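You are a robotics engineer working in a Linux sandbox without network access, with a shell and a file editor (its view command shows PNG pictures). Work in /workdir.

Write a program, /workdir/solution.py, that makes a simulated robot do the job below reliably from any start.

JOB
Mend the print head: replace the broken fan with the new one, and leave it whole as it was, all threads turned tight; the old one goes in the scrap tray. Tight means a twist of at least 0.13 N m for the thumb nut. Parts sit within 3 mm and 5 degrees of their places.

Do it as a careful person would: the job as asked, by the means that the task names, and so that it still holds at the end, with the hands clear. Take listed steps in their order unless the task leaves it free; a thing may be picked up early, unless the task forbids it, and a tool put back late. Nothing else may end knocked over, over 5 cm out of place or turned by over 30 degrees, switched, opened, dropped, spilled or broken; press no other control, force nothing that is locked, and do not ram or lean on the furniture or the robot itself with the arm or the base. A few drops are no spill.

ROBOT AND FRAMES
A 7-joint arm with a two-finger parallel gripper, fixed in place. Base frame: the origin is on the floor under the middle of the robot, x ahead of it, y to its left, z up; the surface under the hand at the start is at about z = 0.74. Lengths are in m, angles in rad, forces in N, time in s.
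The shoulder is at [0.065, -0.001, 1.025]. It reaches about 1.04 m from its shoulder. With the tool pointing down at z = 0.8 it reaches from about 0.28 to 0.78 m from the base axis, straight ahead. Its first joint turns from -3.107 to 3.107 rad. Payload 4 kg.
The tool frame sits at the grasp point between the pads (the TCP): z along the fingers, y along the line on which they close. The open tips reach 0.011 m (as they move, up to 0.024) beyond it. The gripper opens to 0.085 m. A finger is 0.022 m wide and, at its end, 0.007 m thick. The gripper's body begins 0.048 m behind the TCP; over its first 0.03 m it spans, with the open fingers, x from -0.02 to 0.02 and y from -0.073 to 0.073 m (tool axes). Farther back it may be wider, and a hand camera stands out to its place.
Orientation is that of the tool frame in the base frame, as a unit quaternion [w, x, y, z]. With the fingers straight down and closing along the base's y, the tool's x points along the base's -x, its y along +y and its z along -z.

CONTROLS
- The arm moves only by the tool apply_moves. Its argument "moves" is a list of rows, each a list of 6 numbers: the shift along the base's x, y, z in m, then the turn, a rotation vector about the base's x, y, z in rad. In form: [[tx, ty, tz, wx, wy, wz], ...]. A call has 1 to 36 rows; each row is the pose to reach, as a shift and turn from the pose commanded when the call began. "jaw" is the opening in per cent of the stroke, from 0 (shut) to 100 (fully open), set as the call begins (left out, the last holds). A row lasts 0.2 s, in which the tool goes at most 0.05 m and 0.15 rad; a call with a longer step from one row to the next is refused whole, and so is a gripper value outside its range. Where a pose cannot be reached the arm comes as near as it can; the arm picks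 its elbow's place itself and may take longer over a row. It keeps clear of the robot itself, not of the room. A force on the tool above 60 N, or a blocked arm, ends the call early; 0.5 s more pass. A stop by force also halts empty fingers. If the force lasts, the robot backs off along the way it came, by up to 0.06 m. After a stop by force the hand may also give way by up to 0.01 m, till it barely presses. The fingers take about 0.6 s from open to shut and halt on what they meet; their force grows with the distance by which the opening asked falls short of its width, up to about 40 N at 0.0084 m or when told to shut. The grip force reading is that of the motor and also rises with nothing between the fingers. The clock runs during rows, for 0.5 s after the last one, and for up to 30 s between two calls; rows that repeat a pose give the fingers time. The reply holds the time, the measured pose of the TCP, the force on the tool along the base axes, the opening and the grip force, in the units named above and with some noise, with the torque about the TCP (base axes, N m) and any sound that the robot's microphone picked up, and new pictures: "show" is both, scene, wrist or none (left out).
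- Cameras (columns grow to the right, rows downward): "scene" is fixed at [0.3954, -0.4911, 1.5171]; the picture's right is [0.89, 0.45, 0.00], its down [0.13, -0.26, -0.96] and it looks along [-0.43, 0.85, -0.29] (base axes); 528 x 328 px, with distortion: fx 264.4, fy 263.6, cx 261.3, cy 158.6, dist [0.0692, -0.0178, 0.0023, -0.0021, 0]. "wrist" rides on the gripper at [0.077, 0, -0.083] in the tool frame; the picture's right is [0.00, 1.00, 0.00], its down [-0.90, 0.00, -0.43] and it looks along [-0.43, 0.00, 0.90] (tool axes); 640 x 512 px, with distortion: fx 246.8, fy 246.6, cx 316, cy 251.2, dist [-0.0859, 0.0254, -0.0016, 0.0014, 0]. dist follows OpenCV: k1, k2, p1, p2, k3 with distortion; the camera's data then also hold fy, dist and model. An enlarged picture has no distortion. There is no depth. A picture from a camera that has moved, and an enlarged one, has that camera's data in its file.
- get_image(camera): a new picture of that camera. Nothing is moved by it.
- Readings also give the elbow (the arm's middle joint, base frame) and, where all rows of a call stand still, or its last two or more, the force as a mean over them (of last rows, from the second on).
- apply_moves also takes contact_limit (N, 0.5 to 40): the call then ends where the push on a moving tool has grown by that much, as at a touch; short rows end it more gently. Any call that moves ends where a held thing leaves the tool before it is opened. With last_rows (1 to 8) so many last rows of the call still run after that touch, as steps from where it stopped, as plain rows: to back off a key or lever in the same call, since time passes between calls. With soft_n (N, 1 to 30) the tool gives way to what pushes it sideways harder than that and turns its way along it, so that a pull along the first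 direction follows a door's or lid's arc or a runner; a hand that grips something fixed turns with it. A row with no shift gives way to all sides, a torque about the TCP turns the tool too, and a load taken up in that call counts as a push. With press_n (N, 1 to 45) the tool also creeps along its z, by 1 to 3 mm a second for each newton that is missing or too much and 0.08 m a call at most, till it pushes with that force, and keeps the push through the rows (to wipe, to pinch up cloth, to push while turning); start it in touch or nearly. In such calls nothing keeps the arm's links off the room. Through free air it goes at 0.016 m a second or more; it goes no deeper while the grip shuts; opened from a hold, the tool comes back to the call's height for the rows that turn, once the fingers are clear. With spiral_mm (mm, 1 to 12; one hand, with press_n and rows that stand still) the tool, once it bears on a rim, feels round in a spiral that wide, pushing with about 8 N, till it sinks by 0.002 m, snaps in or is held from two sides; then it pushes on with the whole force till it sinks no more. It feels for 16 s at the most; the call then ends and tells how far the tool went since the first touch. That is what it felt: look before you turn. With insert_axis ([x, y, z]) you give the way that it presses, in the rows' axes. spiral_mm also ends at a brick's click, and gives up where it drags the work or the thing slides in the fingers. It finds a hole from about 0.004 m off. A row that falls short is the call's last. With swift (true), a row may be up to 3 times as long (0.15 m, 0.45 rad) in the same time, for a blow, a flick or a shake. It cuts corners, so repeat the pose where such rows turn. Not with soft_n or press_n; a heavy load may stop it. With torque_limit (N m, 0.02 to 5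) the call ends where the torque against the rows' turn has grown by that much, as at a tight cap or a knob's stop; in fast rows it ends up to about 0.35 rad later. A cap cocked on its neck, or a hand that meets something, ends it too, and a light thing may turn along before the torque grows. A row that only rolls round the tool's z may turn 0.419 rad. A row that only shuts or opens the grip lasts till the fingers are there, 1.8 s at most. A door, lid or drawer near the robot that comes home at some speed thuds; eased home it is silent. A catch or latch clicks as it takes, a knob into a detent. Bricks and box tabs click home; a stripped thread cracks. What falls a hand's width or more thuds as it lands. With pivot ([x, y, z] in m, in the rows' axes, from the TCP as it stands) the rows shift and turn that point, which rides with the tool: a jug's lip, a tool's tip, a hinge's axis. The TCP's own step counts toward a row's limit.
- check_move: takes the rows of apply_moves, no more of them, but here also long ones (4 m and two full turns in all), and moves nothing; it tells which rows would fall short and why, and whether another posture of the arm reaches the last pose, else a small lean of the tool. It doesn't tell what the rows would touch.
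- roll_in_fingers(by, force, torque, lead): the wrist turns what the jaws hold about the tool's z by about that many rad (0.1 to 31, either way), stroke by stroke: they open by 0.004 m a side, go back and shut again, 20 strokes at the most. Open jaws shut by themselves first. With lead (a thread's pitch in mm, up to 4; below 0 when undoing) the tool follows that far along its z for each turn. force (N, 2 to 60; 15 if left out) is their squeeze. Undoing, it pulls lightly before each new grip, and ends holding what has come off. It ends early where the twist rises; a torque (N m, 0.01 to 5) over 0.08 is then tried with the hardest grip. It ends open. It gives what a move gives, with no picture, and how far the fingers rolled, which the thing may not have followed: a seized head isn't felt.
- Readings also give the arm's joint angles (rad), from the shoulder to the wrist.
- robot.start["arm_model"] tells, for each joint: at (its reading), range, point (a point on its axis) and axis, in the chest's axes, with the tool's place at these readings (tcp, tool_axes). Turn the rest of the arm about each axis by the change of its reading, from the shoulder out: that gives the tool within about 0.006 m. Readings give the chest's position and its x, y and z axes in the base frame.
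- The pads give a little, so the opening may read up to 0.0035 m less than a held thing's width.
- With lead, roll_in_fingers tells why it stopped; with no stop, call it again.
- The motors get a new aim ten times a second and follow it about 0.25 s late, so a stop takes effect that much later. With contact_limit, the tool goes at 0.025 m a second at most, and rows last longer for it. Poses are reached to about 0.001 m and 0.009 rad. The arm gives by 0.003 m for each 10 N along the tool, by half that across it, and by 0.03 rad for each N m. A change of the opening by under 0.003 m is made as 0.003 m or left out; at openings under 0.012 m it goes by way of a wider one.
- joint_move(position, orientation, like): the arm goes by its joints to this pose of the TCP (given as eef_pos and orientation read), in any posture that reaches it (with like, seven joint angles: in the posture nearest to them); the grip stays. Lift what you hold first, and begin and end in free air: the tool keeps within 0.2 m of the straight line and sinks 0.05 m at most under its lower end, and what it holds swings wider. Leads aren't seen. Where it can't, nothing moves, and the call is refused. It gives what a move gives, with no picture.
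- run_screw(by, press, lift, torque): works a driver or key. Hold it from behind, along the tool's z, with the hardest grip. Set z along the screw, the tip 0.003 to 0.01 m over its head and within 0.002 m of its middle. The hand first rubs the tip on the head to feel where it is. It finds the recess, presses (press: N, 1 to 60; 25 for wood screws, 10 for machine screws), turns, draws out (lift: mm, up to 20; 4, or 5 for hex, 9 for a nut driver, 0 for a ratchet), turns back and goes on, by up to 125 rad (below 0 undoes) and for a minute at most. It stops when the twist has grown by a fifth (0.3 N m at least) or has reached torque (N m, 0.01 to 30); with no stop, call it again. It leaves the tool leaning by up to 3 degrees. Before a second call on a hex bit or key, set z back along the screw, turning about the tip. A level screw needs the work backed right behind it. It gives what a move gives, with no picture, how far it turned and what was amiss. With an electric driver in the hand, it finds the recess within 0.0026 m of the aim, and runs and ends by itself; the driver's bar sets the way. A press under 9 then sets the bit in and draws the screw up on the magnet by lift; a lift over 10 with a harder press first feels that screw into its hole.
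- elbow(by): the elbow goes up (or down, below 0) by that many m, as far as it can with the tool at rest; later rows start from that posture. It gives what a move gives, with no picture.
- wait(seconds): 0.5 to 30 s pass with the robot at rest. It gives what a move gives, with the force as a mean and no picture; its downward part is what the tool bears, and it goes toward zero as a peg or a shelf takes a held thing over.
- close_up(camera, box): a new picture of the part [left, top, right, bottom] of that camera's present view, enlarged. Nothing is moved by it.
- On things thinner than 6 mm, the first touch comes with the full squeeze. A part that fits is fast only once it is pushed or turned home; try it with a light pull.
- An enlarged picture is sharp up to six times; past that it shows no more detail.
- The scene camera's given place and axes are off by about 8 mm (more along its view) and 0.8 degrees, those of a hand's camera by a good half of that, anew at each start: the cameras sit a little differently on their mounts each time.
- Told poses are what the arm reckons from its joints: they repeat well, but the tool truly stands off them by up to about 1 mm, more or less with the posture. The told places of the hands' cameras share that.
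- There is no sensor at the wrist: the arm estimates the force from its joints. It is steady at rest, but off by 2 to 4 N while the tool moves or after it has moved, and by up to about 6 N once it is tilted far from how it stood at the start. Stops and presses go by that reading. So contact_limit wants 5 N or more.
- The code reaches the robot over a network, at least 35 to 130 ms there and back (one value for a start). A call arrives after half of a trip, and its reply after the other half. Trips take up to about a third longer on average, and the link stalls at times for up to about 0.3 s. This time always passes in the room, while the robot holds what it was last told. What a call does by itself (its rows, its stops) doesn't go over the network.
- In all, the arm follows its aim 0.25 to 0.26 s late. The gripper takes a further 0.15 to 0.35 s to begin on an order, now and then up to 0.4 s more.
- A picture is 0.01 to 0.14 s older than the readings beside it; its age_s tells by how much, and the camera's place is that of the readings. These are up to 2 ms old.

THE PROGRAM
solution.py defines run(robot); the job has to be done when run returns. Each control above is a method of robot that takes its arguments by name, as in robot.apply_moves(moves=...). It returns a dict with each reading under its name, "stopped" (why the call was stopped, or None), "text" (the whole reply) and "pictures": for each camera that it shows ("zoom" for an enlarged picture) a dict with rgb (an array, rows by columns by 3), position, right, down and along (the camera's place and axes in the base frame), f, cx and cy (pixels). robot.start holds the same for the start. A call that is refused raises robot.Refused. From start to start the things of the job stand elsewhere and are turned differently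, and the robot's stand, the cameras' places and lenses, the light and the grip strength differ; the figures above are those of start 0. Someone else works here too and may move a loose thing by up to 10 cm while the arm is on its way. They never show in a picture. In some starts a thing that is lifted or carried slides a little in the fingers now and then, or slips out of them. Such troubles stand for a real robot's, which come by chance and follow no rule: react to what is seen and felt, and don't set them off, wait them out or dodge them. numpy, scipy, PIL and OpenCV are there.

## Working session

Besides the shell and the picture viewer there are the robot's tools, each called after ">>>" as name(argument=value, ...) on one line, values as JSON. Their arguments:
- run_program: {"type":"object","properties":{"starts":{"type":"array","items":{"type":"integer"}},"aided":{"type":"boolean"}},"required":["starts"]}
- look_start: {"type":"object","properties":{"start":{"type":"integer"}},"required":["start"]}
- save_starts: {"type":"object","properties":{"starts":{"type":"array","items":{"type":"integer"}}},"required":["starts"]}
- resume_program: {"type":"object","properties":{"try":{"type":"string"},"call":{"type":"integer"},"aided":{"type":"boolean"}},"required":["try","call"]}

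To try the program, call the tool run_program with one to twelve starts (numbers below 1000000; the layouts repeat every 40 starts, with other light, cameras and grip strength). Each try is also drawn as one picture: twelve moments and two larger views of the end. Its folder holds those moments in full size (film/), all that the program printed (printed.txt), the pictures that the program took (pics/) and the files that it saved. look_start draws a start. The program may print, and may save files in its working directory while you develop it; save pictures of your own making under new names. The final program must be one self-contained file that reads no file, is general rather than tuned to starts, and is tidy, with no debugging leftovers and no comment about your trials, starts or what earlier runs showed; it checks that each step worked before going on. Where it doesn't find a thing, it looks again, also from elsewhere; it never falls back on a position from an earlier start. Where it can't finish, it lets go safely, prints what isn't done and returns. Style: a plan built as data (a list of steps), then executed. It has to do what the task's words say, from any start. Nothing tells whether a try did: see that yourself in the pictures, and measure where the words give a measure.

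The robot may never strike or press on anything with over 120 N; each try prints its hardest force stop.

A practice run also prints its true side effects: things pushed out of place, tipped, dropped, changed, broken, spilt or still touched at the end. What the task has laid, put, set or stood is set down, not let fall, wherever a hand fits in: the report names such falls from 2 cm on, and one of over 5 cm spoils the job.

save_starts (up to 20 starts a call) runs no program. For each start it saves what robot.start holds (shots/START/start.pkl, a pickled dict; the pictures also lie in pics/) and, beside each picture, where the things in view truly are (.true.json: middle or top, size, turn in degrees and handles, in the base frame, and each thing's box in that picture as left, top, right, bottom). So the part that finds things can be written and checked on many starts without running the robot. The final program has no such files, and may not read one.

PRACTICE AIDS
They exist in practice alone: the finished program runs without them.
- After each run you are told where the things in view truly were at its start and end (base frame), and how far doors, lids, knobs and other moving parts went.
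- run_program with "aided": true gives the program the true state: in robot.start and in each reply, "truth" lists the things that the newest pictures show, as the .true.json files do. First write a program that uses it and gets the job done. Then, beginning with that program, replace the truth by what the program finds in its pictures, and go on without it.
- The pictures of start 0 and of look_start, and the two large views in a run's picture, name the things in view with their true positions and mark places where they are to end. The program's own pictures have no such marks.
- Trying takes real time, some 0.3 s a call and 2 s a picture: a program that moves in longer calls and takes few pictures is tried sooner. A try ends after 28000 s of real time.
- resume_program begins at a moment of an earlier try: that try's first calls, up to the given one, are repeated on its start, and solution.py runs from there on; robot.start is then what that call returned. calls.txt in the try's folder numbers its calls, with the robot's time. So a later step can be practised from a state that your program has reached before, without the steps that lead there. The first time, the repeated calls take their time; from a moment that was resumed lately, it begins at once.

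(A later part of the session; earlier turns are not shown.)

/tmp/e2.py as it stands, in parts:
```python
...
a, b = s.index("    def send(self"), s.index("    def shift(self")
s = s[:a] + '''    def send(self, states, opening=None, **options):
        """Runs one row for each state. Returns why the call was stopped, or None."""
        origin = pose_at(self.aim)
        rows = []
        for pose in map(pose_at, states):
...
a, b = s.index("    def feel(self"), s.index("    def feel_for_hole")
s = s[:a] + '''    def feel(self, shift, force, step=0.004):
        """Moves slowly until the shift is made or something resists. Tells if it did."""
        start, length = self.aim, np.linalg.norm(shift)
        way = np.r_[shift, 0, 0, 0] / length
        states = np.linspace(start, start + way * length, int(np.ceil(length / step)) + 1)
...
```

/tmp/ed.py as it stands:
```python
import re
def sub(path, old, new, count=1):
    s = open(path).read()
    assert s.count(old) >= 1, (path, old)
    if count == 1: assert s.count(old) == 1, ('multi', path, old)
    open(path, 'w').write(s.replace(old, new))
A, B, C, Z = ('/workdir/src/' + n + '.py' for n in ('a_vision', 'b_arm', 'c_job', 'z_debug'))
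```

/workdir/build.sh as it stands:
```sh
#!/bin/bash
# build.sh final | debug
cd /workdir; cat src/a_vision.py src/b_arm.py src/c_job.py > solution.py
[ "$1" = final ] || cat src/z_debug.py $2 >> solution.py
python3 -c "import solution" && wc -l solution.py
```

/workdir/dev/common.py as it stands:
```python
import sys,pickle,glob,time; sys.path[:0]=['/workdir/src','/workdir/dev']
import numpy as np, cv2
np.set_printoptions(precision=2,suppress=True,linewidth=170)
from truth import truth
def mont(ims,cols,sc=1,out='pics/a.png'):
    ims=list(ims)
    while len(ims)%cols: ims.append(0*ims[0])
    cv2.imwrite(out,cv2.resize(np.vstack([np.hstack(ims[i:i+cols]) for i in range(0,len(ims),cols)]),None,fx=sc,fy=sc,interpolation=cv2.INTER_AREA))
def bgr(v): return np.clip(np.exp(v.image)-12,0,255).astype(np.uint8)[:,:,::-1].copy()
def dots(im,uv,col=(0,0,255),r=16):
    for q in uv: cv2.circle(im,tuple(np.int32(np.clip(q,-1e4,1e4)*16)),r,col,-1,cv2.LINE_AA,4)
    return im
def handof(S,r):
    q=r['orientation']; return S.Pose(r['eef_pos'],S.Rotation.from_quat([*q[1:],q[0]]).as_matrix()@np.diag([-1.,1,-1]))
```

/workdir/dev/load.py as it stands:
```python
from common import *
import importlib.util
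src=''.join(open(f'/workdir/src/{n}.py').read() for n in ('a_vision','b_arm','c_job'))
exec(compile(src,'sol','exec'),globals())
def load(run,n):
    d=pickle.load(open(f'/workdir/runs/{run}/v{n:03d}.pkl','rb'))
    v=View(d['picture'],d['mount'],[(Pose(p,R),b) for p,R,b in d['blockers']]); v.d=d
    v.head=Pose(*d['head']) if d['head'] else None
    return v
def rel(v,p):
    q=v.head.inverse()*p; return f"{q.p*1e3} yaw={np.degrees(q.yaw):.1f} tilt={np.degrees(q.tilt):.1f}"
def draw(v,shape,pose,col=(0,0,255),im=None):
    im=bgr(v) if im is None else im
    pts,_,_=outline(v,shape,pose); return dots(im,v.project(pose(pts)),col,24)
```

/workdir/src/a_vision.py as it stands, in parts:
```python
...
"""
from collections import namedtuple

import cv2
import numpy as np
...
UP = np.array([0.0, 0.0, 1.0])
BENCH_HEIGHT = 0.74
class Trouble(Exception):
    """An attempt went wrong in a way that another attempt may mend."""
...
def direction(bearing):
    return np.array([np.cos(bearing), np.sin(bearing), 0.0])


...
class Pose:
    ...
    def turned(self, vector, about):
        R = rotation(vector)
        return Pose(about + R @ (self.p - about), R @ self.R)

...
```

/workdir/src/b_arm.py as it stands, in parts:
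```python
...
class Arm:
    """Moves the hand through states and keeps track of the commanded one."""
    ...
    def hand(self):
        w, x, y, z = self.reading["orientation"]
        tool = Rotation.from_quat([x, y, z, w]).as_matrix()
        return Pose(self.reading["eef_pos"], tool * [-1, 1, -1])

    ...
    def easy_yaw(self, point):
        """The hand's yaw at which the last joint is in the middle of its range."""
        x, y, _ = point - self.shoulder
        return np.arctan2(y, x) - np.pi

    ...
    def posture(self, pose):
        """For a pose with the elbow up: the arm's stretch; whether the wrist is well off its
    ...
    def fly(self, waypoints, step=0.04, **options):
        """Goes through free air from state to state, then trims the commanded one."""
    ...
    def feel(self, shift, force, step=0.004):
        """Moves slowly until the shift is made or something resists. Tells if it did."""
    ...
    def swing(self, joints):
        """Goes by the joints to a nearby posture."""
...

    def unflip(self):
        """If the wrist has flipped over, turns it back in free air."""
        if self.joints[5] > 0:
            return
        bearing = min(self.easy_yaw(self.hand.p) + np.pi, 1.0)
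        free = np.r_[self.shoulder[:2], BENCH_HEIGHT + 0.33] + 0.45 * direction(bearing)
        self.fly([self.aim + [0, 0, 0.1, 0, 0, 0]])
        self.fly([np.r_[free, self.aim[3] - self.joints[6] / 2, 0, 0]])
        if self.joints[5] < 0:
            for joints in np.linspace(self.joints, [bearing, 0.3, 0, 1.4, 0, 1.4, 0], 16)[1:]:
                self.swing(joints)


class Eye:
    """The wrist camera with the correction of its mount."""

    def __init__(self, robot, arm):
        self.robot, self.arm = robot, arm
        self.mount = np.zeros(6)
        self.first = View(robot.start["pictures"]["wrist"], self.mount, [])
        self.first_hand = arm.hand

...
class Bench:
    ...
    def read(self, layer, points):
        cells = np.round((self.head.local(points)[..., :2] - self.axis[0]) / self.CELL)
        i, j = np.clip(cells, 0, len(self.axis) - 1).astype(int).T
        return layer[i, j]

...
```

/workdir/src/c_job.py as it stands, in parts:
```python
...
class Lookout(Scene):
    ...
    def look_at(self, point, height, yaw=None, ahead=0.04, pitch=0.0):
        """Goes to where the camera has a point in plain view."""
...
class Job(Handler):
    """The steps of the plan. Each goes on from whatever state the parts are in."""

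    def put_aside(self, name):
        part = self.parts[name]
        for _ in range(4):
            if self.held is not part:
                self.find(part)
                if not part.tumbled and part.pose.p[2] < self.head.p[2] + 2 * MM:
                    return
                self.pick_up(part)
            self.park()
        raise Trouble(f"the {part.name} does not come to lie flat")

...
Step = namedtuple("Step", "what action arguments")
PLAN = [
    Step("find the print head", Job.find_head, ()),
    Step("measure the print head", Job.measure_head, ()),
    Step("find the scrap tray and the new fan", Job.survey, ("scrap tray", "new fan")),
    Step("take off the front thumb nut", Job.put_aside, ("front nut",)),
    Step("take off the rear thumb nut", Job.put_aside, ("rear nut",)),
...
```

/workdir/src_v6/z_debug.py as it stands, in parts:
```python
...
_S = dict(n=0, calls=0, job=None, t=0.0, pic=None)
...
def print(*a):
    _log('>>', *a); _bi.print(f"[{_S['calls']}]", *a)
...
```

View /workdir/pics/a.png

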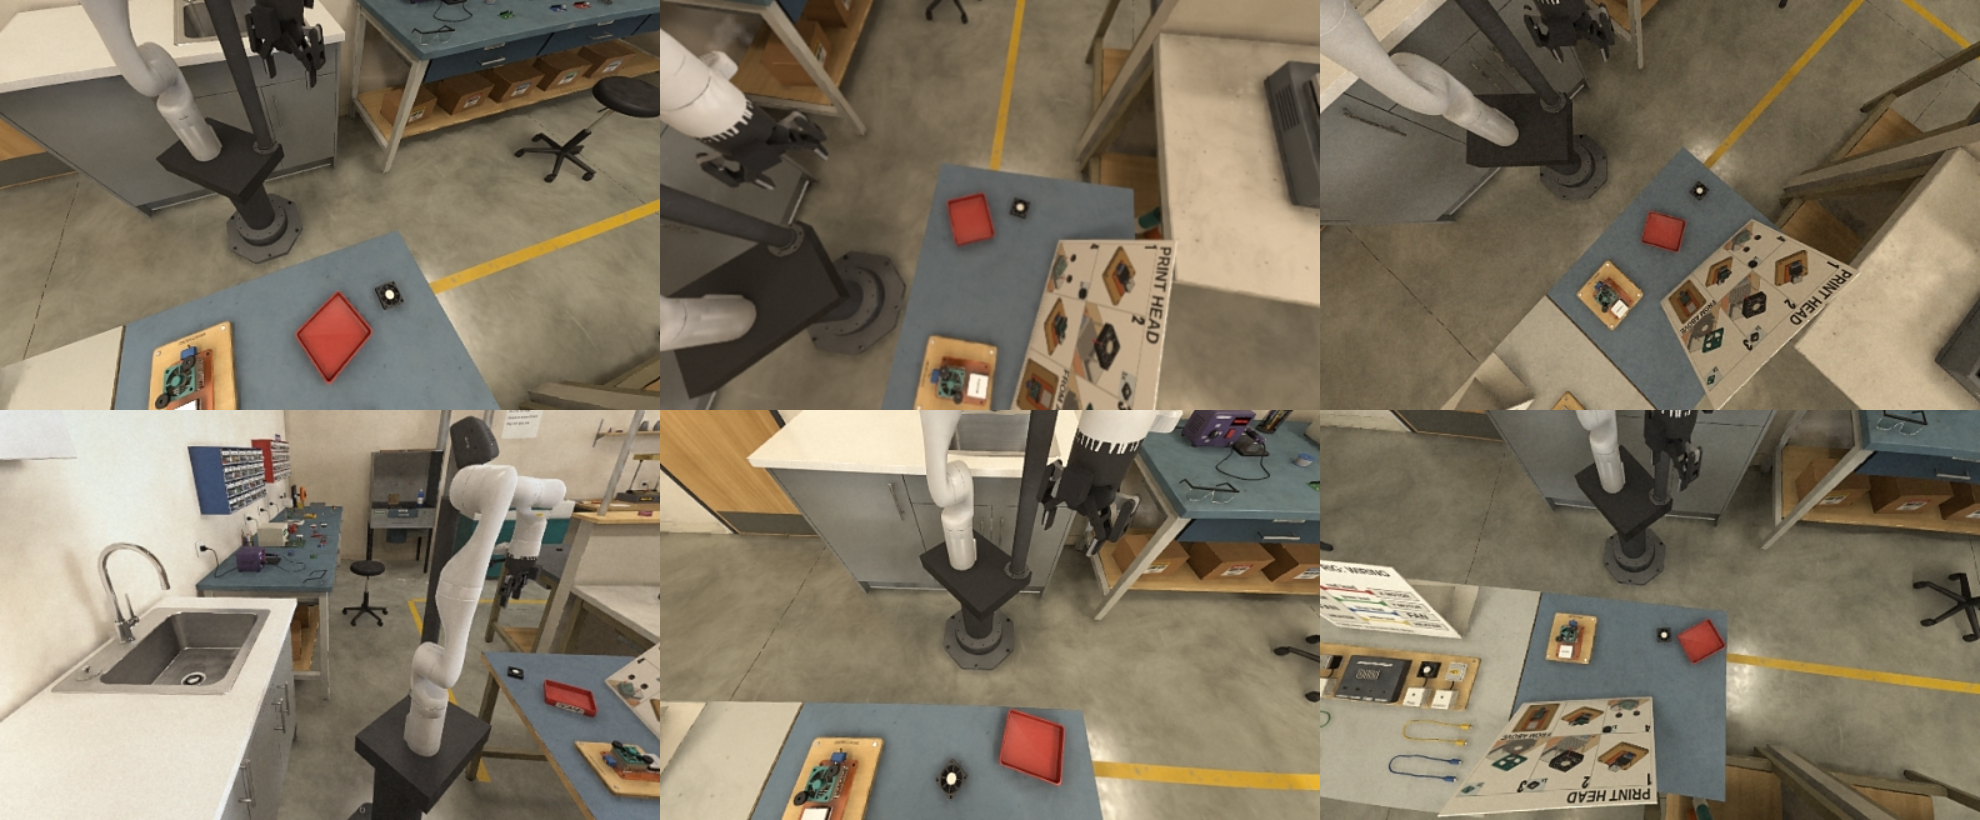

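```bash
cd /workdir && python3 - <<'E'
exec(open('/tmp/ed.py').read())
s=open(B).read()
i=s.index("    def unflip(self):"); j=s.index("class Eye:")
s=s[:i]+'''    def ready_bearing(self):
        """The bearing nearest to the hand's at which the arm is clear of the mast at its left."""
        return min(self.easy_yaw(self.hand.p) + np.pi, 1.0)

    def unfold(self):
        """Brings the arm, which has to be in free air, into its working posture."""
        ready = np.array([self.ready_bearing(), 0.3, 0, 1.4, 0, 1.4, 0])
        for hops in (1, 15):
            with suppress(self.robot.Refused):
                for joints in np.linspace(self.joints, ready, hops + 1)[1:]:
                    self.swing(joints)
            if abs(self.joints - ready).max() < 0.3:
                return
        raise Trouble("the arm does not get into its working posture")

    def unflip(self):
        """If the wrist has flipped over, turns it back in free air."""
        if self.joints[5] < 0:
            above = np.r_[self.shoulder[:2], BENCH_HEIGHT + 0.33]
            free = above + 0.45 * direction(self.ready_bearing())
            self.fly([self.aim + [0, 0, 0.1, 0, 0, 0]])
            self.fly([np.r_[free, self.aim[3] - self.joints[6] / 2, 0, 0]])
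            self.unfold()


'''+s[j:]
open(B,'w').write(s)
sub(A,"from collections import namedtuple\n","from collections import namedtuple\nfrom contextlib import suppress\n")
sub(C,'''    def put_aside(self, name):''','''    def get_ready(self):
        self.arm.unfold()

    def put_aside(self, name):''')
sub(C,'''    Step("find the print head"''','''    Step("bring the arm into its working posture", Job.get_ready, ()),
    Step("find the print head"''')
E
grep -l "robot's body" runs/*/log.txt; cat > dev/t43.py <<'E'
import sys,json; sys.path.insert(0,'dev')
from load import *
class Rb: pass
out=[]; far=[]
for n in sorted(int(d.split('/')[1]) for d in glob.glob('shots/*/start.pkl')):
    r=Rb(); r.start=pickle.load(open(f'shots/{n}/start.pkl','rb')); a=Arm(r); m=a.model
    ready=np.array([a.ready_bearing(),0.3,0,1.4,0,1.4,0]); P=[];T=[]
    for j in np.linspace(a.joints,ready,30):
        t=Pose(m['tcp'],m['tool_axes'].T)
        for k in reversed(range(7)): t=t.turned(m['axis'][k]*(j[k]-m['at'][k]),m['point'][k])
        P.append(t.p+a.chest); T.append(np.pi-t.tilt)
    P=np.array(P); out.append((n,np.hypot(P[:,0],P[:,1]).max(),P[:,2].min(),P[:,2].max(),max(T),P[:,1].min()))
    for f in glob.glob(f'shots/{n}/pics/*.true.json'):
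        for t in json.load(open(f))['things']:
            c=t.get('centre')
            if c: far.append((t['name'],n%40,round(np.arctan2(c[1],c[0]-0.065),2),round(np.hypot(c[1],c[0]-0.065),2),t['foot_top_z'][1]))
O=np.array(out); print(O[np.argsort(-O[:,1])[:8]]); print(O[np.argsort(O[:,2])[:3]])
for nm in sorted({f[0] for f in far}):
    F=np.array([f[1:] for f in far if f[0]==nm]); print(nm,len(F),'bearing',F[:,1].min(),F[:,1].max(),'r',F[:,2].min(),F[:,2].max(),'top',F[:,3].max(), 'layouts of max bearing',sorted(set(F[F[:,1]>F[:,1].max()-0.12,0])))
E
python3 dev/t43.py
```

```text
runs/022_start6/log.txt
runs/036_start61/log.txt
[[174.     0.55   1.03   1.08   0.09   0.22]
 [ 13.     0.54   1.03   1.08   0.04   0.27]
 [ 28.     0.54   1.     1.08   0.07   0.09]
 [144.     0.54   1.01   1.08   0.06   0.02]
 [ 22.     0.54   1.02   1.08   0.04   0.23]
 [200.     0.54   1.06   1.08   0.04   0.31]
 [181.     0.54   1.07   1.08   0.04   0.26]
 [126.     0.53   1.08   1.11   0.04   0.15]]
[[205.     0.53   1.     1.08   0.21  -0.04]
 [ 28.     0.54   1.     1.08   0.07   0.09]
 [ 18.     0.51   1.01   1.08   0.04   0.12]]
broken fan 320 bearing -0.19 0.8 r 0.48 0.67 top 0.799 layouts of max bearing [np.float64(0.0), np.float64(2.0), np.float64(4.0), np.float64(6.0), np.float64(8.0), np.float64(13.0), np.float64(15.0), np.float64(19.0), np.float64(21.0), np.float64(23.0), np.float64(25.0), np.float64(26.0), np.float64(27.0), np.float64(28.0), np.float64(30.0), np.float64(32.0), np.float64(33.0), np.float64(34.0), np.float64(37.0), np.float64(39.0)]
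fan guard 320 bearing -0.19 0.8 r 0.48 0.67 top 0.815 layouts of max bearing [np.float64(0.0), np.float64(2.0), np.float64(4.0), np.float64(6.0), np.float64(8.0), np.float64(13.0), np.float64(15.0), np.float64(19.0), np.float64(21.0), np.float64(23.0), np.float64(25.0), np.float64(26.0), np.float64(27.0), np.float64(28.0), np.float64(30.0), np.float64(32.0), np.float64(33.0), np.float64(34.0), np.float64(37.0), np.float64(39.0)]
new fan 320 bearing 0.66 1.64 r 0.44 0.82 top 0.755 layouts of max bearing [np.float64(2.0), np.float64(13.0), np.float64(25.0)]
print head leaflet 24 bearing 0.18 1.11 r 0.77 0.83 top 1.005 layouts of max bearing [np.float64(4.0), np.float64(30.0)]
scrap tray 138 bearing 0.28 1.46 r 0.48 0.74 top 0.768 layouts of max bearing [np.float64(0.0), np.float64(4.0), np.float64(6.0), np.float64(8.0), np.float64(13.0), np.float64(34.0), np.float64(37.0)]
thumb nut 638 bearing -0.22 0.84 r 0.46 0.7 top 0.816 layouts of max bearing [np.float64(0.0), np.float64(2.0), np.float64(4.0), np.float64(6.0), np.float64(8.0), np.float64(13.0), np.float64(15.0), np.float64(19.0), np.float64(21.0), np.float64(23.0), np.float64(25.0), np.float64(26.0), np.float64(27.0), np.float64(28.0), np.float64(30.0), np.float64(32.0), np.float64(33.0), np.float64(34.0), np.float64(37.0), np.float64(39.0)]
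```

```bash
cd /workdir && grep -n -B2 -A3 "robot's body" runs/022_start6/log.txt | cut -c1-250 | head -20; cat > dev/probe_mast.py <<'E'

def run(robot):
    _S.update(n=0, calls=0, job=None, t=0.0)
    job = Job(robot); arm = job.arm
    np.set_printoptions(precision=2, suppress=True, linewidth=200)
    P = _bi.print
    job.get_ready()
    foot = np.r_[arm.shoulder[:2], BENCH_HEIGHT]
    for r in (0.66, 0.56, 0.46):
        for h, turn in ((0.1, 0), (0.22, 0), (0.17, 1.2), (0.26, -1.2)):
            out = []
            job.look_at(foot + r * direction(1.2), h)
            try:
                for b in (1.5, 1.65, 1.8, 1.95):
                    p = foot + r * direction(b)
                    job.look_at(p, h, arm.easy_yaw(p) + turn); out.append(b)
            except Trouble as e:
                out.append(str(e)[:70]); out.append(np.array(arm.joints)); out.append(arm.reading['elbow'])
                try: job.look_at(foot + r * direction(1.2), h); out.append('back ok')
                except Trouble as e:
                    out.append('stuck')
                    out.append(('down', arm.feel(-UP * 0.03, 10)))
                    try: job.look_at(foot + r * direction(1.2), h); out.append('back ok')
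                    except Trouble as e:
                        out.append('stuck'); arm.unfold(); out.append('unfolded')
            P(r, h, turn, out)
E
./build.sh debug dev/probe_mast.py
```

```text
1-== find the print head (t=0, call 0)
2-  #1 2s apply n=3 d=[ 0.   0.  24.4] {} -> [  31.4  375.  1089.5] w=85.3 F=[-0.4, 0.0, -0.6] Tz=0.08 j3=0.2 j7=1.5 stopped in row 3: the arm was blocked (arm near the robot's  
3:>> find the print head: stopped in row 3: the arm was blocked (arm near the robot's body); the commanded pose is now the measured one
4-  #2 4s apply n=4 d=[-0.  0. 20.] {} -> [  31.7  374.9 1109.2] w=85.3 F=[-0.6, 1.3, 0.0] Tz=-0.11 j3=0.4 j7=1.6  stops so far: 1
5-  #3 4s apply n=1 d=[0. 0. 0.] {} -> [  31.7  374.8 1109.2] w=85.3 F=[-0.8, 1.4, 0.1] Tz=-0.12 j3=0.4 j7=1.6  stops so far: 1
6-  #4 5s elbow n=1 d=[0. 0. 0.] {'by': 0.4} -> [  31.7  374.8 1109.2] w=85.3 F=[-0.5, 1.1, -0.1] Tz=-0.1 j3=0.4 j7=1.6  stops so far: 1
1825 solution.py
```

>>> run_program(starts=[61,6])

```text
start 61: the program ran to its end; ended at 153 s after 69 calls; force stops 0; side effects: none; picture: runs/044_start61/film.png
truly, at the start (base frame, m): new fan middle [0.359, 0.76, 0.747], turned -72.0 degrees; fan guard middle [0.551, 0.424, 0.807], turned -45.0 degrees; thumb nut middle [0.523, 0.424, 0.809], turned -45.0 degrees; thumb nut middle [0.58, 0.424, 0.809], turned -45.0 degrees; broken fan middle [0.551, 0.424, 0.791], turned -45.0 degrees; scrap tray top [0.401, 0.562, 0.744], turned 76.0 degrees
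truly, at the end (base frame, m): new fan middle [0.359, 0.76, 0.747], turned -72.0 degrees; fan guard middle [0.551, 0.424, 0.807], turned -45.0 degrees; thumb nut middle [0.523, 0.424, 0.809], turned -45.0 degrees; thumb nut middle [0.58, 0.424, 0.809], turned -45.0 degrees; broken fan middle [0.551, 0.424, 0.791], turned -45.0 degrees; scrap tray top [0.401, 0.562, 0.744], turned 76.0 degrees
0.66 0.1 0 [1.5, 1.65, 1.8, 1.95]
0.66 0.22 0 [1.5, 1.65, 1.8, 1.95]
0.66 0.17 1.2 [1.5, 1.65, 1.8, 1.95]
0.66 0.26 -1.2 [1.5, 1.65, 1.8, 1.95]
0.56 0.1 0 [1.5, 1.65, 1.8, 1.95]
0.56 0.22 0 [1.5, 1.65, 1.8, 1.95]
0.56 0.17 1.2 [1.5, 1.65, 1.8, 1.95]
0.56 0.26 -1.2 [1.5, 1.65, 1.8, 1.95]
0.46 0.1 0 [1.5, 1.65, 1.8, 1.95]
0.46 0.22 0 [1.5, 1.65, 1.8, 1.95]
0.46 0.17 1.2 [1.5, 1.65, 1.8, 1.95]
0.46 0.26 -1.2 [1.5, 1.65, 1.8, 1.95]

start 6: the program ran to its end; ended at 154 s after 69 calls; force stops 0; side effects: none; picture: runs/044_start6/film.png
truly, at the start (base frame, m): new fan middle [0.25, 0.734, 0.747], turned -145.0 degrees; fan guard middle [0.481, 0.354, 0.807], turned -45.0 degrees; thumb nut middle [0.452, 0.354, 0.809], turned -45.0 degrees; thumb nut middle [0.509, 0.354, 0.809], turned -45.0 degrees; broken fan middle [0.481, 0.354, 0.791], turned -45.0 degrees; scrap tray top [0.195, 0.6, 0.744], turned 158.0 degrees; scrap tray middle [0.195, 0.6, 0.754], turned 158.0 degrees
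truly, at the end (base frame, m): new fan middle [0.25, 0.734, 0.747], turned -145.0 degrees; fan guard middle [0.481, 0.354, 0.807], turned -45.0 degrees; thumb nut middle [0.452, 0.354, 0.809], turned -45.0 degrees; thumb nut middle [0.509, 0.354, 0.809], turned -45.0 degrees; broken fan middle [0.481, 0.354, 0.791], turned -45.0 degrees; scrap tray top [0.195, 0.6, 0.744], turned 158.0 degrees
0.66 0.1 0 [1.5, 1.65, 1.8, 1.95]
0.66 0.22 0 [1.5, 1.65, 1.8, 1.95]
0.66 0.17 1.2 [1.5, 1.65, 1.8, 1.95]
0.66 0.26 -1.2 [1.5, 1.65, 1.8, 1.95]
0.56 0.1 0 [1.5, 1.65, 1.8, 1.95]
0.56 0.22 0 [1.5, 1.65, 1.8, 1.95]
0.56 0.17 1.2 [1.5, 1.65, 1.8, 1.95]
0.56 0.26 -1.2 [1.5, 1.65, 1.8, 1.95]
0.46 0.1 0 [1.5, 1.65, 1.8, 1.95]
0.46 0.22 0 [1.5, 1.65, 1.8, 1.95]
0.46 0.17 1.2 [1.5, 1.65, 1.8, 1.95]
0.46 0.26 -1.2 [1.5, 1.65, 1.8, 1.95]
```

```bash
cd /workdir && cat > dev/opening.py <<'E'

PLAN[4:] = []
_run1 = run
def run(robot):
    _run1(robot); j = _S['job']
    np.set_printoptions(precision=3)
    _bi.print('head', j.head.p[:2], 'fan', j.parts['new fan'].pose.p[:2], 'tray', j.tray.pose.p[:2])
E
./build.sh debug dev/opening.py
```

```text
1806 solution.py
```

>>> resume_program(try="036_start61", call=3)

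```text
start 61: the program crashed; ended at 3 s after 0 calls; force stops 0; side effects: none; picture: runs/045_start61/film.png
truly, at the start (base frame, m): new fan middle [0.359, 0.76, 0.747], turned -72.0 degrees; fan guard middle [0.551, 0.424, 0.807], turned -45.0 degrees; thumb nut middle [0.523, 0.424, 0.809], turned -45.0 degrees; thumb nut middle [0.58, 0.424, 0.809], turned -45.0 degrees; broken fan middle [0.551, 0.424, 0.791], turned -45.0 degrees; scrap tray top [0.401, 0.562, 0.744], turned 76.0 degrees
truly, at the end (base frame, m): new fan middle [0.359, 0.76, 0.747], turned -72.0 degrees; fan guard middle [0.551, 0.424, 0.807], turned -45.0 degrees; thumb nut middle [0.523, 0.424, 0.809], turned -45.0 degrees; thumb nut middle [0.58, 0.424, 0.809], turned -45.0 degrees; broken fan middle [0.551, 0.424, 0.791], turned -45.0 degrees; scrap tray top [0.401, 0.562, 0.744], turned 76.0 degrees
[0] CRASH Traceback (most recent call last):
  File "solution.py", line 1798, in run
    try: _run0(_Proxy(robot))
         ~~~~~^^^^^^^^^^^^^^^
  File "solution.py", line 1688, in run
    job = Job(robot)
  File "solution.py", line 1788, in _init
    def _init(self, robot): _S['job'] = None; _init0(self, robot); _S['job'] = self
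                                              ~~~~~~^^^^^^^^^^^^^
  File "solution.py", line 1230, in __init__
    super().__init__(robot)
    ~~~~~~~~~~~~~~~~^^^^^^^
  File "solution.py", line 992, in __init__
    self.eye = Eye(robot, self.arm)
               ~~~^^^^^^^^^^^^^^^^^
  File "solution.py", line 735, in __init__
    self.first = View(robot.start["pictures"]["wrist"], self.mount, [])
                      ~~~~~~~~~~~~~~~~~~~~~~~^^^^^^^^^
KeyError: 'wrist'

Traceback (most recent call last):
  File "solution.py", line 1806, in run
    _bi.print('head', j.head.p[:2], 'fan', j.parts['new fan'].pose.p[:2], 'tray', j.tray.pose.p[:2])
                      ^^^^^^
AttributeError: 'NoneType' object has no attribute 'head'
```

>>> run_program(starts=[57,61,209,169,205,170,115,147,101,100,105,129])

```text
start 57: the program ran to its end; ended at 46 s after 25 calls; force stops 0; side effects: none; picture: runs/046_start57/film.png
truly, at the start (base frame, m): new fan middle [0.225, 0.541, 0.747], turned -123.0 degrees; fan guard middle [0.551, 0.283, 0.807], turned -45.0 degrees; thumb nut middle [0.523, 0.283, 0.809], turned -45.0 degrees; thumb nut middle [0.58, 0.283, 0.809], turned -45.0 degrees; broken fan middle [0.551, 0.283, 0.791], turned -45.0 degrees; scrap tray top [0.343, 0.395, 0.744], turned -113.0 degrees
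truly, at the end (base frame, m): new fan middle [0.225, 0.541, 0.747], turned -123.0 degrees; fan guard middle [0.551, 0.283, 0.807], turned -45.0 degrees; thumb nut middle [0.523, 0.283, 0.809], turned -45.0 degrees; thumb nut middle [0.58, 0.283, 0.809], turned -45.0 degrees; broken fan middle [0.551, 0.283, 0.791], turned -45.0 degrees; scrap tray top [0.343, 0.395, 0.744], turned -113.0 degrees; scrap tray middle [0.343, 0.395, 0.754], turned -113.0 degrees; print head leaflet middle [0.52, 0.666, 0.873], turned -37.0 degrees
[25] The print head is mended.
head [0.552 0.283] fan [0.226 0.541] tray [0.343 0.395]

start 61: the program ran to its end; ended at 40 s after 24 calls; force stops 0; side effects: none; picture: runs/046_start61/film.png
truly, at the start (base frame, m): new fan middle [0.359, 0.76, 0.747], turned -72.0 degrees; fan guard middle [0.551, 0.424, 0.807], turned -45.0 degrees; thumb nut middle [0.523, 0.424, 0.809], turned -45.0 degrees; thumb nut middle [0.58, 0.424, 0.809], turned -45.0 degrees; broken fan middle [0.551, 0.424, 0.791], turned -45.0 degrees; scrap tray top [0.401, 0.562, 0.744], turned 76.0 degrees
truly, at the end (base frame, m): new fan middle [0.359, 0.76, 0.747], turned -72.0 degrees; fan guard middle [0.551, 0.424, 0.807], turned -45.0 degrees; thumb nut middle [0.523, 0.424, 0.809], turned -45.0 degrees; thumb nut middle [0.58, 0.424, 0.809], turned -45.0 degrees; broken fan middle [0.551, 0.424, 0.791], turned -45.0 degrees; scrap tray top [0.401, 0.562, 0.744], turned 76.0 degrees; scrap tray middle [0.401, 0.562, 0.754], turned 76.0 degrees; print head leaflet middle [0.573, 0.829, 0.873], turned -48.0 degrees
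[24] The print head is mended.
head [0.552 0.425] fan [0.361 0.761] tray [0.402 0.563]

start 209: the program ran to its end; ended at 46 s after 24 calls; force stops 0; side effects: none; picture: runs/046_start209/film.png
truly, at the start (base frame, m): new fan middle [0.469, 0.316, 0.747], turned 90.0 degrees; fan guard middle [0.54, -0.09, 0.807], turned -90.0 degrees; thumb nut middle [0.52, -0.07, 0.809], turned -90.0 degrees; thumb nut middle [0.56, -0.11, 0.809], turned -90.0 degrees; broken fan middle [0.54, -0.09, 0.791], turned -90.0 degrees; scrap tray top [0.617, 0.156, 0.744], turned -165.0 degrees; scrap tray middle [0.617, 0.156, 0.754], turned -165.0 degrees
truly, at the end (base frame, m): new fan middle [0.469, 0.316, 0.747], turned 90.0 degrees; fan guard middle [0.54, -0.09, 0.807], turned -90.0 degrees; thumb nut middle [0.52, -0.07, 0.809], turned -90.0 degrees; thumb nut middle [0.56, -0.11, 0.809], turned -90.0 degrees; broken fan middle [0.54, -0.09, 0.791], turned -90.0 degrees; scrap tray top [0.617, 0.156, 0.744], turned -165.0 degrees; scrap tray middle [0.617, 0.156, 0.754], turned -165.0 degrees; print head leaflet middle [0.826, 0.137, 0.873], turned -85.0 degrees
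[24] The print head is mended.
head [ 0.54  -0.091] fan [0.469 0.315] tray [0.617 0.156]

start 169: the program ran to its end; ended at 46 s after 24 calls; force stops 0; side effects: none; picture: runs/046_start169/film.png
truly, at the start (base frame, m): new fan middle [0.469, 0.316, 0.747], turned 90.0 degrees; fan guard middle [0.54, -0.09, 0.807], turned -90.0 degrees; thumb nut middle [0.52, -0.07, 0.809], turned -90.0 degrees; thumb nut middle [0.56, -0.11, 0.809], turned -90.0 degrees; broken fan middle [0.54, -0.09, 0.791], turned -90.0 degrees; scrap tray top [0.617, 0.156, 0.744], turned -165.0 degrees; scrap tray middle [0.617, 0.156, 0.754], turned -165.0 degrees
truly, at the end (base frame, m): new fan middle [0.469, 0.316, 0.747], turned 90.0 degrees; fan guard middle [0.54, -0.09, 0.807], turned -90.0 degrees; thumb nut middle [0.52, -0.07, 0.809], turned -90.0 degrees; thumb nut middle [0.56, -0.11, 0.809], turned -90.0 degrees; broken fan middle [0.54, -0.09, 0.791], turned -90.0 degrees; scrap tray top [0.617, 0.156, 0.744], turned -165.0 degrees; scrap tray middle [0.617, 0.156, 0.754], turned -165.0 degrees; print head leaflet middle [0.826, 0.137, 0.873], turned -85.0 degrees
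[24] The print head is mended.
head [ 0.539 -0.089] fan [0.468 0.316] tray [0.616 0.157]

start 205: the program ran to its end; ended at 43 s after 25 calls; force stops 0; side effects: none; picture: runs/046_start205/film.png
truly, at the start (base frame, m): new fan middle [0.277, 0.551, 0.747], turned -41.0 degrees; fan guard middle [0.551, 0.283, 0.807], turned -45.0 degrees; thumb nut middle [0.523, 0.283, 0.809], turned -45.0 degrees; thumb nut middle [0.58, 0.283, 0.809], turned -45.0 degrees; broken fan middle [0.551, 0.283, 0.791], turned -45.0 degrees; scrap tray top [0.443, 0.456, 0.744], turned 61.0 degrees
truly, at the end (base frame, m): new fan middle [0.277, 0.551, 0.747], turned -41.0 degrees; fan guard middle [0.551, 0.283, 0.807], turned -45.0 degrees; thumb nut middle [0.523, 0.283, 0.809], turned -45.0 degrees; thumb nut middle [0.58, 0.283, 0.809], turned -45.0 degrees; broken fan middle [0.551, 0.283, 0.791], turned -45.0 degrees; scrap tray top [0.443, 0.456, 0.744], turned 61.0 degrees; scrap tray middle [0.443, 0.456, 0.754], turned 61.0 degrees; print head leaflet middle [0.585, 0.683, 0.873], turned -47.0 degrees
[25] The print head is mended.
head [0.552 0.283] fan [0.278 0.552] tray [0.444 0.457]

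start 170: the program ran to its end; ended at 46 s after 24 calls; force stops 0; side effects: none; picture: runs/046_start170/film.png
truly, at the start (base frame, m): new fan middle [0.553, 0.467, 0.747], turned -75.0 degrees; fan guard middle [0.622, 0.354, 0.807], turned -45.0 degrees; thumb nut middle [0.594, 0.354, 0.809], turned -45.0 degrees; thumb nut middle [0.65, 0.354, 0.809], turned -45.0 degrees; broken fan middle [0.622, 0.354, 0.791], turned -45.0 degrees; scrap tray top [0.364, 0.632, 0.744], turned -149.0 degrees
truly, at the end (base frame, m): new fan middle [0.553, 0.467, 0.747], turned -75.0 degrees; fan guard middle [0.622, 0.354, 0.807], turned -45.0 degrees; thumb nut middle [0.594, 0.354, 0.809], turned -45.0 degrees; thumb nut middle [0.65, 0.354, 0.809], turned -45.0 degrees; broken fan middle [0.622, 0.354, 0.791], turned -45.0 degrees; scrap tray top [0.364, 0.632, 0.744], turned -149.0 degrees; scrap tray middle [0.364, 0.632, 0.754], turned -149.0 degrees; print head leaflet middle [0.629, 0.664, 0.873], turned -50.0 degrees
[24] The print head is mended.
head [0.622 0.353] fan [0.553 0.467] tray [0.363 0.633]

start 115: the program ran to its end; ended at 46 s after 26 calls; force stops 0; side effects: none; picture: runs/046_start115/film.png
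truly, at the start (base frame, m): new fan middle [0.316, 0.616, 0.747], turned -135.0 degrees; fan guard middle [0.587, 0.318, 0.807], turned -45.0 degrees; thumb nut middle [0.558, 0.318, 0.809], turned -45.0 degrees; thumb nut middle [0.615, 0.318, 0.809], turned -45.0 degrees; broken fan middle [0.587, 0.318, 0.791], turned -45.0 degrees; scrap tray top [0.44, 0.402, 0.744], turned 105.0 degrees
truly, at the end (base frame, m): new fan middle [0.316, 0.616, 0.747], turned -135.0 degrees; fan guard middle [0.587, 0.318, 0.807], turned -45.0 degrees; thumb nut middle [0.558, 0.318, 0.809], turned -45.0 degrees; thumb nut middle [0.615, 0.318, 0.809], turned -45.0 degrees; broken fan middle [0.587, 0.318, 0.791], turned -45.0 degrees; scrap tray top [0.44, 0.402, 0.744], turned 105.0 degrees; scrap tray middle [0.44, 0.402, 0.754], turned 105.0 degrees; print head leaflet middle [0.61, 0.674, 0.873], turned -58.0 degrees
[26] The print head is mended.
head [0.587 0.318] fan [0.316 0.617] tray [0.439 0.403]

start 147: the program ran to its end; ended at 45 s after 25 calls; force stops 0; side effects: none; picture: runs/046_start147/film.png
truly, at the start (base frame, m): new fan middle [0.218, 0.596, 0.747], turned 60.0 degrees; fan guard middle [0.481, 0.354, 0.807], turned -45.0 degrees; thumb nut middle [0.453, 0.354, 0.809], turned -45.0 degrees; thumb nut middle [0.509, 0.354, 0.809], turned -45.0 degrees; broken fan middle [0.481, 0.354, 0.791], turned -45.0 degrees; scrap tray top [0.328, 0.467, 0.744], turned 167.0 degrees
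truly, at the end (base frame, m): new fan middle [0.218, 0.596, 0.747], turned 60.0 degrees; fan guard middle [0.481, 0.354, 0.807], turned -45.0 degrees; thumb nut middle [0.453, 0.354, 0.809], turned -45.0 degrees; thumb nut middle [0.509, 0.354, 0.809], turned -45.0 degrees; broken fan middle [0.481, 0.354, 0.791], turned -45.0 degrees; scrap tray top [0.328, 0.467, 0.744], turned 167.0 degrees; scrap tray middle [0.328, 0.467, 0.754], turned 167.0 degrees; print head leaflet middle [0.474, 0.682, 0.873], turned -45.0 degrees
[25] The print head is mended.
head [0.48  0.354] fan [0.216 0.596] tray [0.326 0.467]

start 101: the program ran to its end; ended at 50 s after 26 calls; force stops 0; side effects: none; picture: runs/046_start101/film.png
truly, at the start (base frame, m): new fan middle [0.359, 0.76, 0.747], turned -72.0 degrees; fan guard middle [0.551, 0.424, 0.807], turned -45.0 degrees; thumb nut middle [0.523, 0.424, 0.809], turned -45.0 degrees; thumb nut middle [0.58, 0.424, 0.809], turned -45.0 degrees; broken fan middle [0.551, 0.424, 0.791], turned -45.0 degrees; scrap tray top [0.401, 0.562, 0.744], turned 76.0 degrees
truly, at the end (base frame, m): new fan middle [0.359, 0.76, 0.747], turned -72.0 degrees; fan guard middle [0.551, 0.424, 0.807], turned -45.0 degrees; thumb nut middle [0.523, 0.424, 0.809], turned -45.0 degrees; thumb nut middle [0.58, 0.424, 0.809], turned -45.0 degrees; broken fan middle [0.551, 0.424, 0.791], turned -45.0 degrees; scrap tray top [0.401, 0.562, 0.744], turned 76.0 degrees; scrap tray middle [0.401, 0.562, 0.754], turned 76.0 degrees; print head leaflet middle [0.573, 0.829, 0.873], turned -48.0 degrees
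[26] The print head is mended.
head [0.551 0.425] fan [0.355 0.758] tray [0.398 0.561]

start 100: the program ran to its end; ended at 40 s after 24 calls; force stops 0; side effects: none; picture: runs/046_start100/film.png
truly, at the start (base frame, m): new fan middle [0.297, 0.679, 0.747], turned -43.0 degrees; fan guard middle [0.622, 0.354, 0.807], turned -45.0 degrees; thumb nut middle [0.594, 0.354, 0.809], turned -45.0 degrees; thumb nut middle [0.65, 0.354, 0.809], turned -45.0 degrees; broken fan middle [0.622, 0.354, 0.791], turned -45.0 degrees; scrap tray top [0.432, 0.545, 0.744], turned -108.0 degrees
truly, at the end (base frame, m): new fan middle [0.297, 0.679, 0.747], turned -43.0 degrees; fan guard middle [0.622, 0.354, 0.807], turned -45.0 degrees; thumb nut middle [0.594, 0.354, 0.809], turned -45.0 degrees; thumb nut middle [0.65, 0.354, 0.809], turned -45.0 degrees; broken fan middle [0.622, 0.354, 0.791], turned -45.0 degrees; scrap tray top [0.432, 0.545, 0.744], turned -108.0 degrees; scrap tray middle [0.432, 0.545, 0.754], turned -108.0 degrees; print head leaflet middle [0.608, 0.746, 0.873], turned -52.0 degrees
[24] The print head is mended.
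head [0.622 0.353] fan [0.297 0.679] tray [0.431 0.546]

start 105: the program ran to its end; ended at 41 s after 24 calls; force stops 0; side effects: none; picture: runs/046_start105/film.png
truly, at the start (base frame, m): new fan middle [0.021, 0.6, 0.747], turned 162.0 degrees; fan guard middle [0.41, 0.354, 0.807], turned -45.0 degrees; thumb nut middle [0.382, 0.354, 0.809], turned -45.0 degrees; thumb nut middle [0.438, 0.354, 0.809], turned -45.0 degrees; broken fan middle [0.41, 0.354, 0.791], turned -45.0 degrees; scrap tray top [0.25, 0.463, 0.744], turned 66.0 degrees; scrap tray middle [0.25, 0.463, 0.754], turned 66.0 degrees
truly, at the end (base frame, m): new fan middle [0.021, 0.6, 0.747], turned 162.0 degrees; fan guard middle [0.41, 0.354, 0.807], turned -45.0 degrees; thumb nut middle [0.382, 0.354, 0.809], turned -45.0 degrees; thumb nut middle [0.438, 0.354, 0.809], turned -45.0 degrees; broken fan middle [0.41, 0.354, 0.791], turned -45.0 degrees; scrap tray top [0.25, 0.463, 0.744], turned 66.0 degrees; scrap tray middle [0.25, 0.463, 0.754], turned 66.0 degrees; print head leaflet middle [0.398, 0.747, 0.873], turned -58.0 degrees
[24] The print head is mended.
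head [0.41  0.352] fan [0.02  0.599] tray [0.249 0.462]

start 129: the program ran to its end; ended at 44 s after 24 calls; force stops 0; side effects: none; picture: runs/046_start129/film.png
truly, at the start (base frame, m): new fan middle [0.469, 0.316, 0.747], turned 90.0 degrees; fan guard middle [0.54, -0.09, 0.807], turned -90.0 degrees; thumb nut middle [0.52, -0.07, 0.809], turned -90.0 degrees; thumb nut middle [0.56, -0.11, 0.809], turned -90.0 degrees; broken fan middle [0.54, -0.09, 0.791], turned -90.0 degrees; scrap tray top [0.617, 0.156, 0.744], turned -165.0 degrees; scrap tray middle [0.617, 0.156, 0.754], turned -165.0 degrees; print head leaflet middle [0.826, 0.137, 0.873], turned -85.0 degrees
truly, at the end (base frame, m): new fan middle [0.469, 0.316, 0.747], turned 90.0 degrees; fan guard middle [0.54, -0.09, 0.807], turned -90.0 degrees; thumb nut middle [0.52, -0.07, 0.809], turned -90.0 degrees; thumb nut middle [0.56, -0.11, 0.809], turned -90.0 degrees; broken fan middle [0.54, -0.09, 0.791], turned -90.0 degrees; scrap tray top [0.617, 0.156, 0.744], turned -165.0 degrees; scrap tray middle [0.617, 0.156, 0.754], turned -165.0 degrees; print head leaflet middle [0.826, 0.137, 0.873], turned -85.0 degrees
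[24] The print head is mended.
head [ 0.54  -0.091] fan [0.47  0.316] tray [0.618 0.156]
```

```bash
cd /workdir; awk 'length>100' src/[abc]_*.py; wc -l src/*.py; cat build.sh; cp -r src src_v7; ./build.sh debug; wc -l solution.py; python3 -m pyflakes solution.py 2>&1 | head
```

```text
  515 src/a_vision.py
  305 src/b_arm.py
  880 src/c_job.py
   99 src/z_debug.py
 1799 total
#!/bin/bash
# build.sh final | debug
cd /workdir; cat src/a_vision.py src/b_arm.py src/c_job.py > solution.py
[ "$1" = final ] || cat src/z_debug.py $2 >> solution.py
python3 -c "import solution" && wc -l solution.py
1799 solution.py
1799 solution.py
python3.13: No module named pyflakes
```

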